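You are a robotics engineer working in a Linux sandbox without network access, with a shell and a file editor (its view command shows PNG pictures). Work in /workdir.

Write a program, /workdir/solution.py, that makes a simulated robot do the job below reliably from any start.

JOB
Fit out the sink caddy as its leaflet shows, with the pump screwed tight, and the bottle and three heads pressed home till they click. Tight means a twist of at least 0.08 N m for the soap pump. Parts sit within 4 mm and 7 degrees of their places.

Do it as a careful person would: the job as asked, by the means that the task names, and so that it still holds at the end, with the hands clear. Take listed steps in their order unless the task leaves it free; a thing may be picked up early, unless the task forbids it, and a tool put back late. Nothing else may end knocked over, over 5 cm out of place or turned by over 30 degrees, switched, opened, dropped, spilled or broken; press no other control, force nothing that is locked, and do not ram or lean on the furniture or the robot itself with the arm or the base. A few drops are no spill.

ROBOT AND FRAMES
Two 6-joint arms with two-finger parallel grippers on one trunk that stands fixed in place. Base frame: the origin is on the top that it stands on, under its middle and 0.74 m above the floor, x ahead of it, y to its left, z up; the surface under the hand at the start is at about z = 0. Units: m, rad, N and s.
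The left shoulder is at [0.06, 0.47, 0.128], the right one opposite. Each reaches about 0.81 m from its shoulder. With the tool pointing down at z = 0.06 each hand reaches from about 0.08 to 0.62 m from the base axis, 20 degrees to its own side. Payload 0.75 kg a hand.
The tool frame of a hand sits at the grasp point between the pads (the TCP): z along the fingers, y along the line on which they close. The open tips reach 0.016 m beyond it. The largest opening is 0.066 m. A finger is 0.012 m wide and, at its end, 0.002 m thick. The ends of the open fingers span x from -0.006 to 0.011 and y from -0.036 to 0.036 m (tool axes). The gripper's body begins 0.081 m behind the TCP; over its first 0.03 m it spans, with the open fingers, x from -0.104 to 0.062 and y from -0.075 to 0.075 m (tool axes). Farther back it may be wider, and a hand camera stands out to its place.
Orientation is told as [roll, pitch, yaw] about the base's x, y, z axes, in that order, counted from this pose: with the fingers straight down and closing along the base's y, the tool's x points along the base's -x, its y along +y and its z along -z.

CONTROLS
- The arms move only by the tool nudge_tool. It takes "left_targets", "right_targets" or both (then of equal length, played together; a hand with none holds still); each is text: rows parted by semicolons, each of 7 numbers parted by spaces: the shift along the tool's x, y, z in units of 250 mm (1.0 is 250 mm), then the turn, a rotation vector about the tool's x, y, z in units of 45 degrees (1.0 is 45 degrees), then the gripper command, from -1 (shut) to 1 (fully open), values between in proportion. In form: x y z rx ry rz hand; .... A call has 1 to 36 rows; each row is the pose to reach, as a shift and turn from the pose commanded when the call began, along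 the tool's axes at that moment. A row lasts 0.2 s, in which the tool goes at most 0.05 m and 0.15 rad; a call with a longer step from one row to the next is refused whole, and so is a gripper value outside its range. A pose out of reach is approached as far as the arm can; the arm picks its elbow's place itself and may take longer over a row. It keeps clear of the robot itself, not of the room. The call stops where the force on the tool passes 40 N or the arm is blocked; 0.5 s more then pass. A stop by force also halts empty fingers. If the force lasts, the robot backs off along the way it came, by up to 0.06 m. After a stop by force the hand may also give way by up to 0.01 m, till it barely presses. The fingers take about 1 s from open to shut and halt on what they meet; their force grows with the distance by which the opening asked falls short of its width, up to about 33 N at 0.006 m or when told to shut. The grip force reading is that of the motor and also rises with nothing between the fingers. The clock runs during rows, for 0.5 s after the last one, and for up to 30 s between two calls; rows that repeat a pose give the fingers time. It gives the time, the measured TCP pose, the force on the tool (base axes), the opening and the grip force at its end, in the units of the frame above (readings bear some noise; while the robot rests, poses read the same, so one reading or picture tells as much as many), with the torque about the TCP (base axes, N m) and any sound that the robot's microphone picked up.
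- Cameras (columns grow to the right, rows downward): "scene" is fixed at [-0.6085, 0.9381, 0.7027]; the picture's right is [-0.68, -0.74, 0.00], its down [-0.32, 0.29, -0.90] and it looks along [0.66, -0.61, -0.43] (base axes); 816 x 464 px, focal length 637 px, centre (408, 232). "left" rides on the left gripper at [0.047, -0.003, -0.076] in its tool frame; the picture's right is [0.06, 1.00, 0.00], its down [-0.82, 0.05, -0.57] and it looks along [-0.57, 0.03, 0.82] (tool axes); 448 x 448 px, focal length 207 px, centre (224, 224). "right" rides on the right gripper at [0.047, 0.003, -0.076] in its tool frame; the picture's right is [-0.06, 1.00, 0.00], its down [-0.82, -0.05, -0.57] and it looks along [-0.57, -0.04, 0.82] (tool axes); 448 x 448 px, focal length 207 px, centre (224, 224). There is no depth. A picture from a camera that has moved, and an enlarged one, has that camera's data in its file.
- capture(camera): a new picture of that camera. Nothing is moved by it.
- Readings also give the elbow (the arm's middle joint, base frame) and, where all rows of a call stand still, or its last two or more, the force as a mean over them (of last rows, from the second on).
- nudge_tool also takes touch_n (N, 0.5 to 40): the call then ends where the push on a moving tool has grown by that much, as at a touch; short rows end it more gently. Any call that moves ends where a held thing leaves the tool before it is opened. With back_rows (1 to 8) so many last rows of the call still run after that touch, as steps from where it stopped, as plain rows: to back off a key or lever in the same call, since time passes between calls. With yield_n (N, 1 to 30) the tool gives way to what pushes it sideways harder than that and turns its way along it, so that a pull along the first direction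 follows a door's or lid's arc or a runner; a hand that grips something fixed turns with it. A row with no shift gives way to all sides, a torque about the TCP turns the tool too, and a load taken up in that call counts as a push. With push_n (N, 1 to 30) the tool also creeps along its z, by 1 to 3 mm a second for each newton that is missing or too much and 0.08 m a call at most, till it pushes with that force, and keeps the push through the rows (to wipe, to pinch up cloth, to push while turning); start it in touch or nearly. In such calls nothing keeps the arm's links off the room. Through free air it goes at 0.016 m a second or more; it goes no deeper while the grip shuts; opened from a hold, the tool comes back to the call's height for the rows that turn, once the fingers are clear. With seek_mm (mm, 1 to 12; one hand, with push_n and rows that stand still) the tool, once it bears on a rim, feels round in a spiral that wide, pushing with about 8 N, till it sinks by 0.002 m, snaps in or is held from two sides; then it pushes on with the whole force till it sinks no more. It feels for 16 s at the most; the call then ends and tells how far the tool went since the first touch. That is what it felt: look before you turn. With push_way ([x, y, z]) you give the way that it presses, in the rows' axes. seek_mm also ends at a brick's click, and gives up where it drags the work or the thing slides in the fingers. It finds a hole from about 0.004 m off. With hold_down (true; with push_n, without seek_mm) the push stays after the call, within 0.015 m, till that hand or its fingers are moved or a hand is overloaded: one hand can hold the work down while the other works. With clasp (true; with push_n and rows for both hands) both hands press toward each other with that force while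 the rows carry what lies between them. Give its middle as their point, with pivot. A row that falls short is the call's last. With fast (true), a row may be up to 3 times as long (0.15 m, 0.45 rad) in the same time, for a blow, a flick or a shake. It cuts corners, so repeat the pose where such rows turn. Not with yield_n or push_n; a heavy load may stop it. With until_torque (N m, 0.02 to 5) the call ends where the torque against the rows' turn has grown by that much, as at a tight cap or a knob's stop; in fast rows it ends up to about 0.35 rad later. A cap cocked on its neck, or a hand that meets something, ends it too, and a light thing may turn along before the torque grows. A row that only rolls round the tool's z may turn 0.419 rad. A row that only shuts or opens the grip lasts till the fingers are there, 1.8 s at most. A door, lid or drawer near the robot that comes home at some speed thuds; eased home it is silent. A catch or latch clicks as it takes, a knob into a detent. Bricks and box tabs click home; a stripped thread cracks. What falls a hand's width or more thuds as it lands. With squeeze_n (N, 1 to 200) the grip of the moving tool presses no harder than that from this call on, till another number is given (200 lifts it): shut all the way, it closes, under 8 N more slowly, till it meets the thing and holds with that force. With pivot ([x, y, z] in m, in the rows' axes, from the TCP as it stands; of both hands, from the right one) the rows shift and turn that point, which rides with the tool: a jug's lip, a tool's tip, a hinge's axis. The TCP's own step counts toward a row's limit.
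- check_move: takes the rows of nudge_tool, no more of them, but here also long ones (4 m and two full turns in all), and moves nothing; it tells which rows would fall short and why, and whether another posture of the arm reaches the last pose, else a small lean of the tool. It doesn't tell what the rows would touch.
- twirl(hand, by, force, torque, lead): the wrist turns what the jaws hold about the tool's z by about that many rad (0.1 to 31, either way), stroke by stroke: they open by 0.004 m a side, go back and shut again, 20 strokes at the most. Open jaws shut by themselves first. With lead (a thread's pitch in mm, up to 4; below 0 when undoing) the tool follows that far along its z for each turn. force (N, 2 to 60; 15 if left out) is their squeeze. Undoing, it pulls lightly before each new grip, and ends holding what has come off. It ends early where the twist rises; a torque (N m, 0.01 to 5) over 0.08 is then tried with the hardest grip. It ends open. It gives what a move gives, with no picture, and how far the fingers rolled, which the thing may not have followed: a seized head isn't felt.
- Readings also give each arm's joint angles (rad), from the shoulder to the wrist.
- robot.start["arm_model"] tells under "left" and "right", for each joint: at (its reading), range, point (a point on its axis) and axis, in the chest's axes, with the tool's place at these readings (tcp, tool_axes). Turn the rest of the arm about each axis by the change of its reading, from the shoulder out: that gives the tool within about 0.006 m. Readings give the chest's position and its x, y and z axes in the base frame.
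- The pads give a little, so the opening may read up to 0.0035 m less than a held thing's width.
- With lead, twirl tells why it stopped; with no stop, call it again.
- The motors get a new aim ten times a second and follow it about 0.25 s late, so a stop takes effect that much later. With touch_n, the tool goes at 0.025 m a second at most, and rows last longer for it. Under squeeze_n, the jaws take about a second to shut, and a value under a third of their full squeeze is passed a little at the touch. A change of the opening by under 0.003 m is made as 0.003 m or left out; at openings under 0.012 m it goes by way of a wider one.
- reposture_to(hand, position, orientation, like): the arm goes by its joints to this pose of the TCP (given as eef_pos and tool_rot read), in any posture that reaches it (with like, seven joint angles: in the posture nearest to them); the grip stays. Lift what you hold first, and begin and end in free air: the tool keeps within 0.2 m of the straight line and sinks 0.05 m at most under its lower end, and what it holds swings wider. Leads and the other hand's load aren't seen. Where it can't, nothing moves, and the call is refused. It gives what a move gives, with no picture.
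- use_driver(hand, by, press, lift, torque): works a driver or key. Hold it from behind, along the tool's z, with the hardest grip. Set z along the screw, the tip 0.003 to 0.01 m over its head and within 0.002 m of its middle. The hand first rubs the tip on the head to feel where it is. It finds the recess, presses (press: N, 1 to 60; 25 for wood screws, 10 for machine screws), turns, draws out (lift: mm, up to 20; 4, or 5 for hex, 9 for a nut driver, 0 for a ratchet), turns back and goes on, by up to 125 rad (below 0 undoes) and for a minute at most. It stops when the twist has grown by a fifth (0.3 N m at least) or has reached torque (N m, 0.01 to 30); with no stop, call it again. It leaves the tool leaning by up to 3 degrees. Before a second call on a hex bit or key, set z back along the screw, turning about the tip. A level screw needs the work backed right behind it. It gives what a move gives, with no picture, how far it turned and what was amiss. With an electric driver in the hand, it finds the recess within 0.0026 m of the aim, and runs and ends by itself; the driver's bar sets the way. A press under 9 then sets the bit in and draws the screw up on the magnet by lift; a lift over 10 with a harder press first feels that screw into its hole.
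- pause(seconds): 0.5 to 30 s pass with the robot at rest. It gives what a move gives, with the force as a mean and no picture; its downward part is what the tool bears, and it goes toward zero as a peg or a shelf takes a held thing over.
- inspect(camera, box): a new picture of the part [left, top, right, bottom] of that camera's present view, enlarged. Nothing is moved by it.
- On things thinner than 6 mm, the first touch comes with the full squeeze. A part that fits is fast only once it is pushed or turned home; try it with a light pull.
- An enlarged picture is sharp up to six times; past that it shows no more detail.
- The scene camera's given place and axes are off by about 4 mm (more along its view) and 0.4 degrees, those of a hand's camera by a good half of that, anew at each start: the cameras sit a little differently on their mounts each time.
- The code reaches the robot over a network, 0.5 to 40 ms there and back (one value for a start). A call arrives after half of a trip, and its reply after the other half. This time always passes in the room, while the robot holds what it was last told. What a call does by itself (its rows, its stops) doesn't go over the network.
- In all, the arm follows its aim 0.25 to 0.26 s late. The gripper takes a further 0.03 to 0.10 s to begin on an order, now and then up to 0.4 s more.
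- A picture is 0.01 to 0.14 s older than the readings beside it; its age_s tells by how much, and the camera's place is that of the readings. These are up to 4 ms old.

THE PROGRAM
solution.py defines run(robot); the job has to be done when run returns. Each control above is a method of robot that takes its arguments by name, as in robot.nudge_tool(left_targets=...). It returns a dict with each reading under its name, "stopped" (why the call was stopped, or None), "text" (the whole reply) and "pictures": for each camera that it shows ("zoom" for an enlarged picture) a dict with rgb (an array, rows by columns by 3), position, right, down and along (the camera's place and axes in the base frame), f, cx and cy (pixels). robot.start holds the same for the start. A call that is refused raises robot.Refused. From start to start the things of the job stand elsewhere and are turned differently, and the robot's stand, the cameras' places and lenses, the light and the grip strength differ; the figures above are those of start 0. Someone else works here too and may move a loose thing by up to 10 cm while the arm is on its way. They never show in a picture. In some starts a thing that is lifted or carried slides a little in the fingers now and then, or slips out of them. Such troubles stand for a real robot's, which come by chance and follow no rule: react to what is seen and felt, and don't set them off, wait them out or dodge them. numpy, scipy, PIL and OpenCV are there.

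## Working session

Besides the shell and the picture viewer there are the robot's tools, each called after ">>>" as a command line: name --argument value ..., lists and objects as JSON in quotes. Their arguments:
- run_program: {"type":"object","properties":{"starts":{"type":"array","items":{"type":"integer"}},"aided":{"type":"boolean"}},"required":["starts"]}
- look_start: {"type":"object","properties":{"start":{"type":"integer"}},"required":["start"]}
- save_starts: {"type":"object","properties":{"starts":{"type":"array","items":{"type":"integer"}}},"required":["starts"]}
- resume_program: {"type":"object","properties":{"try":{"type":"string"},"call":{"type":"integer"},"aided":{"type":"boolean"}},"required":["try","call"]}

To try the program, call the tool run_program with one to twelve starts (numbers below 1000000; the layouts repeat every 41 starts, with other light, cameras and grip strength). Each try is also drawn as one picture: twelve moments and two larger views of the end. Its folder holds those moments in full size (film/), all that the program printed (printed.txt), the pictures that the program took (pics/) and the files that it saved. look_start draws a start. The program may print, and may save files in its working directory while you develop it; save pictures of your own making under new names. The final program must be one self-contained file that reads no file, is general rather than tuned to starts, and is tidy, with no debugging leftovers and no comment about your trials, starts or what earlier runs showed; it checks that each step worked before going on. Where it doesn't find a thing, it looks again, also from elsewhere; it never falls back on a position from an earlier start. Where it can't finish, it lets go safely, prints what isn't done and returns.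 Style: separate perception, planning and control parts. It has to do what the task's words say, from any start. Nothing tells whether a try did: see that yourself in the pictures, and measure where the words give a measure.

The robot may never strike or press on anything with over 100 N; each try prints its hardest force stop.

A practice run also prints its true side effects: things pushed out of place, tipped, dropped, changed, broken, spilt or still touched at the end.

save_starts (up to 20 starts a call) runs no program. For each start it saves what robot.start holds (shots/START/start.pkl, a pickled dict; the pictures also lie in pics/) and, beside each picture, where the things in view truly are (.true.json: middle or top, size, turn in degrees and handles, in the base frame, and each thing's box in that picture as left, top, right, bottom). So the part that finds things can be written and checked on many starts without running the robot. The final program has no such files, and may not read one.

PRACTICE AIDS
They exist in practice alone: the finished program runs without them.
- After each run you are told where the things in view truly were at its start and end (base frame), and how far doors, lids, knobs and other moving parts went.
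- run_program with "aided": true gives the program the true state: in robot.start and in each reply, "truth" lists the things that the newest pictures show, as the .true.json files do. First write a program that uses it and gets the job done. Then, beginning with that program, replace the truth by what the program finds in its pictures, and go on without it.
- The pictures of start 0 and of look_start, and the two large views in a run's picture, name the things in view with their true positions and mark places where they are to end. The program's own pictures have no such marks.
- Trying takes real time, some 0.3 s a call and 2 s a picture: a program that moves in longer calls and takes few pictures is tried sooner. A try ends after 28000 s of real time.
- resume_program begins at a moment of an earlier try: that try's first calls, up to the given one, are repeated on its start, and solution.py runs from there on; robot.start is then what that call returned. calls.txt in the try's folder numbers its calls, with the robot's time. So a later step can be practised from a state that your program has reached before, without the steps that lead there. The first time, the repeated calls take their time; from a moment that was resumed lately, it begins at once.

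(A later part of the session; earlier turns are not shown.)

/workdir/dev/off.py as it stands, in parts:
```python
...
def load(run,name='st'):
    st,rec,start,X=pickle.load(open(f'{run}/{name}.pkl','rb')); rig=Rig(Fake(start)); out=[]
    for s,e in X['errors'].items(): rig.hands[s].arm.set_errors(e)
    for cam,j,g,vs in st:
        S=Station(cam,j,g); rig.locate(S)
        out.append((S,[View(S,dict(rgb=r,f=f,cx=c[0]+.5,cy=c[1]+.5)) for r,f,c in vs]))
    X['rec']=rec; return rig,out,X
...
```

```bash
cd /workdir; python3 - <<'E'
import pickle,numpy as np
np.set_printoptions(suppress=True,precision=2,linewidth=200)
D=pickle.load(open('runs/023_start0/press.pkl','rb'))
for part in (D[:26],D[26:]):
    d=np.array([a-q+s for q,a,J,w,s,c,T in part]); tau=np.array([-J.T@w for q,a,J,w,s,c,T in part])
    for j in range(6):
        A=np.c_[tau[:,j],np.ones(len(d))]; c=np.linalg.lstsq(A,d[:,j],rcond=None)[0]
        print(j,'K %.0f off %.1f mrad rms %.1f range %.2f..%.2f'%(1/c[0],c[1]*1e3,np.std(A@c-d[:,j])*1e3,tau[:,j].min(),tau[:,j].max()))
    for q,a,J,w,s,c,T in part[:8]: print(-c[:3],w,T[:3,3]*1e3)
E
```

```text
0 K 75 off 0.4 mrad rms 3.3 range -0.93..2.12
1 K 1043 off 7.2 mrad rms 3.4 range -0.39..2.37
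2 K 347 off 2.8 mrad rms 2.9 range -0.87..1.27
3 K 51 off -0.7 mrad rms 3.9 range -0.46..0.92
4 K 77 off -0.3 mrad rms 2.9 range -0.82..0.30
5 K -38 off 0.5 mrad rms 3.5 range -0.04..0.07
[ 2.51  5.01 18.19] [ 0.24  0.25  0.59  0.01  0.06 -0.02] [ 469.47 -340.67   17.38]
[-1.55 -2.05  8.26] [-1.74 -0.79  0.47 -0.06  0.07  0.03] [ 466.68 -327.61   16.93]
[-2.44 -0.46 17.71] [-0.29  0.19  0.37  0.01  0.09  0.  ] [ 468.2  -329.32   17.09]
[-4.35  6.85 22.96] [-1.13 -0.35  0.64  0.02 -0.03 -0.04] [ 475.2  -353.18   15.78]
[ 6.08 -2.99 21.72] [-2.04 -0.89  0.56 -0.02 -0.1   0.01] [ 459.67 -317.87   15.91]
[-2.36 -0.27 10.81] [-1.98 -0.46 -0.12 -0.01  0.11 -0.01] [ 468.5  -331.06   16.69]
[ 0.59  3.62 12.8 ] [ 0.67  0.25 -0.07  0.03 -0.04  0.03] [ 471.02 -337.32   16.76]
[-1.02 -0.88  9.99] [-0.37 -0.23 -0.27 -0.01 -0.05  0.03] [ 468.79 -330.53   16.54]
0 K 89 off 2.3 mrad rms 2.7 range -1.70..2.40
1 K 340 off 9.7 mrad rms 2.3 range 3.91..7.81
2 K 461 off 5.3 mrad rms 2.2 range 0.27..7.64
3 K 55 off -3.8 mrad rms 4.8 range -0.02..2.90
4 K 103 off 3.2 mrad rms 2.6 range -2.75..0.67
5 K 32 off 3.6 mrad rms 4.1 range -0.03..0.17
[ 0.56 -3.58 23.18] [ 1.73 -3.05 21.56 -0.07 -0.2   0.03] [ 188.93 -102.95   19.17]
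[-0.28 -2.74 15.96] [-1.   -5.88 17.36 -0.1  -0.01 -0.02] [ 189.04 -103.07   19.26]
[-2.06 -1.85 14.63] [-3.61 -5.35 15.65 -0.13  0.01 -0.06] [ 188.94 -103.17   19.25]
[ 5.29 -3.15 22.91] [ 6.53 -1.12 20.69 -0.11 -0.31  0.06] [ 189.25 -102.91   19.22]
[-6.41  6.65 22.84] [-1.17  7.79 14.49  0.19  0.01  0.17] [ 189.12 -103.42   19.2 ]
[-6.3  -5.99 21.82] [-7.06 -9.05 18.98 -0.21  0.05 -0.1 ] [ 189.03 -103.17   19.28]
[-2.94 -2.43 10.38] [-4.69 -6.78 13.03 -0.12  0.04 -0.07] [ 188.92 -103.11   19.19]
[ 0.25  3.4  21.16] [ 2.73  4.83 17.39  0.08 -0.18  0.16] [ 189.01 -103.16   19.2 ]
```

```bash
cd /workdir; ls dev dev/src; wc -l dev/src/*
```

```text
dev:
__pycache__
base0.py
build.py
devtools.py
geo0.py
layouts.py
leaf.py
m.png
meas.py
mont.py
off.py
plan.py
plan0.png
plan1.png
resume.txt
sol.py
src
st0.pkl
st4.pkl
st9.pkl
t1.py
t10.py
t11.py
t12.py
t13.py
t14.py
t15.py
t16.py
t17.py
t2.py
t20.py
t21.py
t22.py
t23.py
t24.py
t25.py
t3.py
t4.py
t5.py
t6.py
t7.py
t8.py
x1.py
x2.py
x3.py
x4.py
x5.py
x6.py

dev/src:
00_head.py
10_shapes.py
15_parts.py
20_kinematics.py
30_vision.py
35_calibration.py
40_detection.py
50_space.py
55_regrasp.py
70_control.py
80_explore.py
85_skills.py
  286 dev/src/00_head.py
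   46 dev/src/10_shapes.py
  119 dev/src/15_parts.py
  134 dev/src/20_kinematics.py
  199 dev/src/30_vision.py
  112 dev/src/35_calibration.py
  172 dev/src/40_detection.py
  184 dev/src/50_space.py
  186 dev/src/55_regrasp.py
  158 dev/src/70_control.py
  157 dev/src/80_explore.py
  185 dev/src/85_skills.py
 1938 total
```

```bash
cd /workdir; cat dev/src/00_head.py dev/src/10_shapes.py dev/src/15_parts.py
```

```text
"""Fits out the sink caddy in the order of its leaflet.

Perception fits known shapes to the edges in the pictures and calibrates both arms on the caddy.
Planning chooses hands, grasps, regrasps and free paths. Control carries them out and checks them.
Poses are 4 x 4 matrices in the base frame (m, rad); shapes are given in mm.
"""
import itertools
from dataclasses import dataclass, field
from functools import cached_property, lru_cache

import cv2
import numpy as np
from scipy.optimize import least_squares
from scipy.spatial import ConvexHull

MM = 0.001
DEG = np.pi / 180
UP = np.array([0.0, 0.0, 1.0])
SIDES = ("left", "right")


class Trouble(Exception):
    """A step did not work as planned; the caller looks again and decides what to do."""


# ======================================================================================
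# Geometry
# ======================================================================================

def pose(rotation=None, position=(0, 0, 0)):
    T = np.eye(4)
    if rotation is not None:
        T[:3, :3] = rotation
    T[:3, 3] = position
    return T


def shift(x=0.0, y=0.0, z=0.0):
    return pose(None, (x, y, z))


def spin(axis, angle):
    """The pose (or stack of poses) that turns by angle about coordinate axis 0, 1 or 2."""
    angle = np.asarray(angle, float)
    T = np.zeros(angle.shape + (4, 4))
    i, j = (axis + 1) % 3, (axis + 2) % 3
    T[..., 3, 3] = T[..., axis, axis] = 1
    T[..., i, i] = T[..., j, j] = np.cos(angle)
    T[..., j, i] = np.sin(angle)
    T[..., i, j] = -np.sin(angle)
    return T


def inverse(T):
    return np.linalg.inv(T)


def apply(T, points):
    """Points carried by a pose, or by each of a stack of poses."""
    points = np.asarray(points, float)
    if points.ndim == 1:
        return T[..., :3, :3] @ points + T[..., :3, 3]
    return points @ np.swapaxes(T[..., :3, :3], -1, -2) + T[..., None, :3, 3]


def rotation_of(vector):
    return cv2.Rodrigues(np.array(vector, float))[0]


def vector_of(rotation):
    half = 0.5 * np.array([rotation[2, 1] - rotation[1, 2], rotation[0, 2] - rotation[2, 0],
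                           rotation[1, 0] - rotation[0, 1]])
    sine, cosine = length(half), (np.trace(rotation) - 1) / 2
    if cosine < -0.99:
        return cv2.Rodrigues(np.ascontiguousarray(rotation))[0].ravel()
    return half * (np.arctan2(sine, cosine) / sine if sine > 1e-9 else 1.0)


def nudged(T, twist):
    """T shifted by twist[:3] and turned about its own origin by twist[3:] (base axes)."""
    return pose(rotation_of(twist[3:]) @ T[:3, :3], T[:3, 3] + twist[:3])


def twist_between(A, B):
    return np.r_[B[:3, 3] - A[:3, 3], vector_of(B[:3, :3] @ A[:3, :3].T)]


def raised(T, height):
    return shift(z=height) @ T


def length(v):
    return np.sqrt(np.sum(np.square(v), axis=-1))


def unit(v):
    return v / np.maximum(length(v), 1e-12)[..., None]


def angle_between(a, b):
    return np.arccos(np.clip(np.sum(unit(a) * unit(b), axis=-1), -1, 1))


DOWNWARD = spin(1, np.pi)


def ring(z, half_x, half_y=None, radius=None, count=48):
    """Corner points of a level rounded rectangle; a circle if only half_x is given."""
    half_y = half_x if half_y is None else half_y
    radius = min(half_x, half_y) if radius is None else radius
    angle = (np.arange(count) + 0.5) * 2 * np.pi / count
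    c, s = np.cos(angle), np.sin(angle)
    reach = radius / np.cos(np.pi / max(count, 24))
    return np.c_[np.sign(c) * (half_x - radius) + reach * c,
                 np.sign(s) * (half_y - radius) + reach * s, np.full(count, z)]


def loft(*rings, at=np.eye(4)):
    """A convex piece through rings (the arguments of ring), as a function of the fineness."""
    return lambda count: apply(at, np.vstack([ring(*r, count=count) for r in rings]))


def rounded(low, high, half_x, half_y, corner, edge, at=np.eye(4)):
    """A box with rounded upright corners and rounded top and bottom edges."""
    rings = []
    for angle in np.arange(4) * 30 * DEG:
        inset, rise = edge * (1 - np.sin(angle)), edge * (1 - np.cos(angle))
        size = (half_x - inset, half_y - inset, max(corner - inset, 0.05))
        rings += [(low + rise, *size), (high - rise, *size)]
    return loft(*rings, at=at)


def corners(*points):
    """A convex piece given by its corner points."""
    return lambda count: np.array(points, float)


def box(x, y, z):
    return corners(*itertools.product(x, y, z))


class Solids:
    """Convex pieces, each as the planes that bound it and a ball around it."""

    def __init__(self, planes, sizes, centres, radii):
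        self.planes, self.sizes, self.centres, self.radii = planes, sizes, centres, radii

    @classmethod
    def around(cls, clouds):
        planes = [np.unique(ConvexHull(c).equations.round(6) + 0.0, axis=0) for c in clouds]
        centres = np.array([(c.min(0) + c.max(0)) / 2 for c in clouds])
        radii = np.array([length(c - m).max() for c, m in zip(clouds, centres)])
        return cls(np.vstack(planes), np.array([len(p) for p in planes]), centres, radii)

    @classmethod
    def joined(cls, groups):
        names = ("planes", "sizes", "centres", "radii")
        return cls(*(np.concatenate([getattr(g, name) for g in groups]) for name in names))

    def placed(self, T, grow=0.0):
        planes = self.planes @ inverse(T) - [0, 0, 0, grow]
        return Solids(planes, self.sizes, apply(T, self.centres), self.radii + max(2 * grow, 0))

    def pieces(self):
        return np.split(self.planes, np.cumsum(self.sizes)[:-1])

    def distance(self, points):
        """A lower bound of each point's distance from each piece; negative inside."""
        side = points @ self.planes[:, :3].T + self.planes[:, 3]
        return np.maximum.reduceat(side, np.cumsum(self.sizes) - self.sizes, axis=-1)

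    def hide(self, points, eye):
        """Which of the points cannot be seen from eye."""
        hidden = np.zeros(len(points), bool)
        rays = points - eye
        to_centre = self.centres - eye
        along = np.clip(rays @ to_centre.T / np.sum(rays * rays, 1)[:, None], 0, 1)
        near = np.sum(to_centre ** 2, 1) - along * (2 * rays @ to_centre.T) \
            + along ** 2 * np.sum(rays * rays, 1)[:, None] < self.radii ** 2
        ends = np.cumsum(self.sizes)
        for k in np.flatnonzero(near.any(0)):
            rows = np.flatnonzero(near[:, k] & ~hidden)
            planes = self.planes[ends[k] - self.sizes[k]:ends[k]]
            at_point = points[rows] @ planes[:, :3].T + planes[:, 3]
            at_eye = planes[:, :3] @ eye + planes[:, 3]
            if at_eye.max() < 0:
                continue
            cross = at_point / (at_point - at_eye + 1e-12)
            enter = np.where(at_point > 0, np.where(at_eye > 0, 2.0, cross), 0.0).max(1)
            leave = np.where((at_point <= 0) & (at_eye > 0), cross, 1.0).min(1)
            hidden[rows] = enter < leave
        return hidden


class Shape:
    """A rigid thing: convex pieces, and closed lines (marks) on its upward faces."""

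    def __init__(self, pieces, marks=()):
        self.pieces, self.marks = pieces, marks

    @cached_property
    def clouds(self):
        return [piece(16) * MM for piece in self.pieces]

    @cached_property
    def solids(self):
        return Solids.around(self.clouds)

    @cached_property
    def points(self):
        return np.vstack(self.clouds)

    @cached_property
    def centre(self):
        return (self.points.min(0) + self.points.max(0)) / 2

    @cached_property
    def radius(self):
        return length(self.points - self.centre).max()

    def skin(self, spacing):
        """Points about this far apart all over the surface, and the normals there."""
        points, normals = [], []
        for cloud in self.clouds:
            hull = ConvexHull(cloud)
            for triangle, plane in zip(cloud[hull.simplices], hull.equations):
                steps = int(length(triangle - np.roll(triangle, 1, 0)).max() / spacing * 1.5) + 1
                i, j = np.triu_indices(steps + 1)
                points.append(np.c_[i, j - i, steps - j] / steps @ triangle)
                normals.append(np.tile(plane[:3], (len(i), 1)))
        points, normals = np.vstack(points), np.vstack(normals)
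        outside = self.solids.distance(points + 0.3 * MM * normals).min(1) > 0
        points, normals = points[outside], normals[outside]
        order = np.argsort(-length(points - self.centre))
        keep = order[np.unique(np.round(points[order] / spacing), axis=0, return_index=True)[1]]
        return points[keep], normals[keep]

    @cached_property
    def edges(self):
        """Samples on all edges: point, direction, the normals of both faces, sharpness and the
        spacing up to which the sample is used. Any leading part is an even choice."""
        fine = [piece(48) * MM for piece in self.pieces]
        solids = Solids.around(fine)
        lines = []
        for k, cloud in enumerate(fine):
            hull = ConvexHull(cloud)
            normals = hull.equations[:, :3]
            face, corner = np.nonzero(hull.neighbors > np.arange(len(normals))[:, None])
            other = hull.neighbors[face, corner]
            bend = angle_between(normals[face], normals[other])
            ends = [cloud[hull.simplices[face, (corner + i) % 3]] for i in (1, 2)]
            lines.append(np.c_[ends[0], ends[1], normals[face], normals[other], bend > 40 * DEG,
                               np.full(len(bend), k)][bend > DEG])
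        for mark in self.marks:
            rest = np.tile([0, 0, 1, 0, 0, 1, 1, -1], (len(mark), 1))
            lines.append(np.c_[mark * MM, np.roll(mark, -1, 0) * MM, rest])
        lines = np.vstack(lines)
        span = length(lines[:, 3:6] - lines[:, :3])
        counts = np.ceil(span / (1.5 * MM)).astype(int)
        index = np.repeat(np.arange(len(lines)), counts)
        share = np.concatenate([(np.arange(n) + 0.5) / n for n in counts])
        lines = lines[index]
        run = lines[:, 3:6] - lines[:, :3]
        points = lines[:, :3] + share[:, None] * run
        buried = (solids.distance(points) < 0.05 * MM) & (np.arange(len(fine)) != lines[:, 13:])
        spacing = (span / counts)[index] / ((np.arange(len(index)) * 0.618034 + 0.3) % 1 + 1e-6)
        order = np.argsort(-spacing)
        order = order[~buried.any(1)[order] | (lines[order, 13] < 0)]
        return (points[order], unit(run[order]), lines[order, 6:9], lines[order, 9:12],
                lines[order, 12] > 0, spacing[order])

    @cached_property
    def core(self):
        return self.solids.placed(np.eye(4), -0.25 * MM)

    def outline(self, T, eye, spacing):
        """Points and directions (own frame) of the edges that show from eye when it stands at T."""
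        eye = apply(inverse(T), eye)
        count = np.searchsorted(-self.edges[5], -spacing)
        points, ways, first, second, sharp, _ = (a[:count] for a in self.edges)
        sight = eye - points
        front, back = np.sum(first * sight, 1) > 0, np.sum(second * sight, 1) > 0
        keep = np.flatnonzero((front != back) | (sharp & front))
        keep = keep[np.abs(np.sum(unit(sight[keep]) * ways[keep], 1)) < 0.93]
        keep = keep[~self.core.hide(points[keep], eye)]
        return points[keep], ways[keep]


# ======================================================================================
# The things of the job and the robot's own shape. A part's z is up when it is fitted.
# ======================================================================================

RIM, FLOOR, OPEN = 42 * MM, 10, 66 * MM
NARROWEST = (-0.56, 0.56)
BOTTLE_X, SLOT_X, PAD_X, HOLE_X = -113, (-39.5, -4.5), (-57, -22, 13), (62, 118)


def pad_well():
    """The rim of the pads' well with the notches for the dividers."""
    line = ring(42, 50, 30, 3, count=16) + [-22, 0, 0]
    notches = np.array([[x + dx, y, 42] for x in SLOT_X[::-1]
                        for dx, y in ((2.3, 30), (2.3, 35), (-2.3, 35), (-2.3, 30))])
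    return np.vstack([line[:4], notches, line[4:12], notches[::-1] * [1, -1, 1], line[12:]])


def handle(top):
    return Shape([loft((0, 9.8), (2.2, 12.85), (40.4, 12.85), (56, 8.4)), loft((56, 8.4), (top - 24, 8.4)),
                  loft((top - 24, 8.4), (top - 12, 10.95)), loft((top - 12, 5.4), (top - 3, 5.4), (top, 3.5))])


CADDY = Shape([loft((0, 150, 44, 12), (42, 150, 44, 12))],
              [ring(42, 27.5, 27.5, 3, count=16) + [BOTTLE_X, 0, 0], pad_well()]
              + [ring(42, 13.5) + [x, 0, 0] for x in HOLE_X])
BLOCK = Shape([loft((0, 75, 44, 6), (24, 75, 44, 6)), loft((24, 20), (68, 20), at=shift(50))],
              [ring(68, 4.5) + [50, 0, 0]])
LEAFLET = Shape([corners(*[(x, y, z) for x in (-210, 210) for y, z in ((-96, 2), (-93, 0), (49, 265), (52, 263))]),
                 box((-210, 210), (-93, 96), (0, 2))])
DIVIDER = Shape([rounded(0, 56, 1.9, 34.4, 1.5, 1.5)])
BOTTLE = Shape([rounded(0, 81.8, 26.8, 26.8, 5, 5), loft((81.8, 11.9), (96, 11.9))], [ring(96, 9)])
PUMP = Shape([loft((0, 1), (3, 3), (62, 3)), loft((62, 17), (82, 17)), loft((82, 8), (92, 8)),
              loft((92, 4.6), (101, 4.6), (104, 2.5))])
PUMP_HEAD = Shape([loft((0, 12.9), (20.7, 12.9)), rounded(12, 19.5, 15, 4.9, 1.2, 1.2, at=shift(24.8))])
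DISH_HANDLE, CUP_HANDLE = handle(107), handle(127)
DISH_HEAD = Shape([loft((0, 15), (17, 15)), loft((17, 21), (23, 21)), loft((23, 18.8), (43, 20.2))])
CUP_HEAD = Shape([loft((0, 15), (17, 15)), loft((17, 17), (20.5, 20), (54, 20), (60, 14))])
PAD = Shape([rounded(-12.4, 12.4, 42.3, 27.6, 6.5, 6, at=shift(z=42.5) @ spin(1, np.pi / 2))])

FINGER = Shape([corners((-6, 0, 16.5), (6, 0, 16.5), (-6, 2, 16.5), (6, 2, 16.5), *[
    (x, y, z) for x, z in ((-25, -54), (27, -48), (-19, -70), (19, -70)) for y in (8, 26)])])
PALM = Shape([box((-19, 19), (-75, 75), (-95, -70)), box((-35, 25), (-20, 20), (-135, -95)),
              box((-30, 25), (-36, 36), (-200, -135)), box((38, 63), (-12, 12), (-91, -67)),
              box((-112, -35), (-23, 23), (-138, -95))])


@dataclass(eq=False)
class Hold:
    """A way to grip a part: the tool's pose in the part's frame and the width between the pads."""
    tool: np.ndarray
    width: float
    cost: float = 0.0

    @property
    def gap(self):
        return min(self.width + 12 * MM, OPEN)


def holds(height, back, width, leans, headings=(0,), cost=0.0):
    """Holds aimed at a point of the part's axis, leaning about the closing line by each of the
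    leans (degrees) either way. back (mm) keeps the TCP short of that point."""
    return [Hold(shift(z=height * MM) @ spin(2, heading * DEG) @ spin(1, lean * DEG) @ DOWNWARD @ shift(z=-back * MM),
                 width * MM, cost)
            for heading in headings for lean in sorted({*leans, *(-a for a in leans)})]


def lying(height, side=0):
    """The rest of a part whose axis lies level at this height (mm)."""
    return shift(z=height * MM) @ spin(1, np.pi / 2) @ spin(2, side * DEG)


@dataclass(eq=False)
class Kind:
    """What is known about a sort of thing. turns: how often it looks the same in a full turn
    about its z. rests: its poses on a table; it may be set down in the first `stable` of them."""
    shape: Shape
    turns: int = 1
    rests: tuple = (np.eye(4),)
    holds: list = ()
    stable: int = 1
    reversible: bool = False
    squeeze: float = 200

    @cached_property
    def symmetries(self):
        turned = spin(2, np.arange(self.turns) * 2 * np.pi / self.turns)
        over = shift(*self.shape.centre) @ spin(1, np.pi) @ shift(*-self.shape.centre)
        return np.concatenate([turned, turned @ over]) if self.reversible else turned

    def repeats(self, T):
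        """How often it looks the same in a full turn about the vertical when it rests at T."""
        return self.turns if abs(T[2, 2]) > 0.9 else 1 + self.reversible


ROUND = 24
STANDING = np.eye(4)
LEANS = (0, 15, 30, 42, 54, 70, 90)


def handle_kind(shape, neck):
    return Kind(shape, ROUND, (STANDING, lying(12.85)), holds(neck, 0, 17, LEANS[:5]) + holds(neck - 6, 8, 17, LEANS[3:], cost=0.2))


KINDS = {
    "caddy": Kind(CADDY),
    "block": Kind(BLOCK),
    "leaflet": Kind(LEAFLET),
    "divider": Kind(DIVIDER, 2, (lying(1.9),),
                    holds(50, 8.5, 4, LEANS[:4], (90,)) + holds(28, 32, 4, (42, 54), (90,), 0.3)
                    + holds(28, 28, 4, (70, 90), (90,), 0.3), stable=0),
    "bottle": Kind(BOTTLE, 4, (STANDING, lying(26.8)), holds(61, 3, 54, LEANS), stable=2),
    "pump": Kind(PUMP, ROUND, (lying(17),), holds(73, 9, 34, LEANS)),
    "pump head": Kind(PUMP_HEAD, 1, (STANDING,), holds(14, 6, 26, LEANS[:4], (0, 25, 155, 180, 205, 335))),
    "dish handle": handle_kind(DISH_HANDLE, 73),
    "cup handle": handle_kind(CUP_HANDLE, 84),
    "dish head": Kind(DISH_HEAD, ROUND, (STANDING, lying(21)), holds(25, 5, 42, LEANS)),
    "cup head": Kind(CUP_HEAD, ROUND, (STANDING, lying(20)), holds(38, 3, 40, LEANS), stable=2),
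    "pad": Kind(PAD, 2, (STANDING, lying(12.4)), holds(68, 10, 55, LEANS), stable=2, reversible=True, squeeze=10),
}


@dataclass(eq=False)
class Thing:
    """A thing on the table. paints names, for each piece of its shape, the main colour and then
    lesser ones. A part has a seat: its pose on its parent once fitted; entry is how far above the
    seat it first meets anything. rider_of is the thing that it now stands in or on."""
    name: str
    kind: Kind
    paints: tuple
    parent: "Thing" = None
    seat: np.ndarray = None
    entry: float = 0.0
    fastening: str = None
    pose: np.ndarray = None
    rider_of: "Thing" = None

    @property
    def shape(self):
        return self.kind.shape


def kit():
    """The caddy, block and leaflet, then the parts in the leaflet's order."""
    things = {name: Thing(name, KINDS[name], (paint,)) for name, paint in (
        ("caddy", "white black"), ("leaflet", "white tan black red pink orange yellow blue sky"), ("block", "tan white"))}

    def add(name, kind, paints, parent, x, z, entry, fastening=None):
        things[name] = Thing(name, KINDS[kind], tuple(paints.split(",")), things[parent],
                             shift(x * MM, 0, z * MM), entry * MM, fastening)

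    for name, x in zip(("first divider", "second divider"), SLOT_X):
        add(name, "divider", "white", "caddy", x, FLOOR, 42 - FLOOR)
    add("bottle", "bottle", "orange white tan black, orange", "caddy", BOTTLE_X, FLOOR, 42 - FLOOR, "click")
    add("pump", "pump", "white, black, black, white", "bottle", 0, 21, 75, "screw")
    add("pump head", "pump head", "black", "pump", 0, 92, 12, "click")
    add("dish handle", "dish handle", "white", "caddy", HOLE_X[0], FLOOR, 42 - FLOOR)
    add("cup handle", "cup handle", "pink", "caddy", HOLE_X[1], FLOOR, 42 - FLOOR)
    add("dish head", "dish head", "white, white, sky white blue black", "dish handle", 0, 95, 12, "click")
    add("cup head", "cup head", "pink", "cup handle", 0, 115, 12, "click")
    for colour, x in zip(("blue", "yellow", "red"), PAD_X):
        add(colour + " pad", "pad", colour + " white" + {"blue": " sky", "yellow": " tan", "red": ""}[colour],
            "caddy", x, FLOOR, 56)
    return things
```

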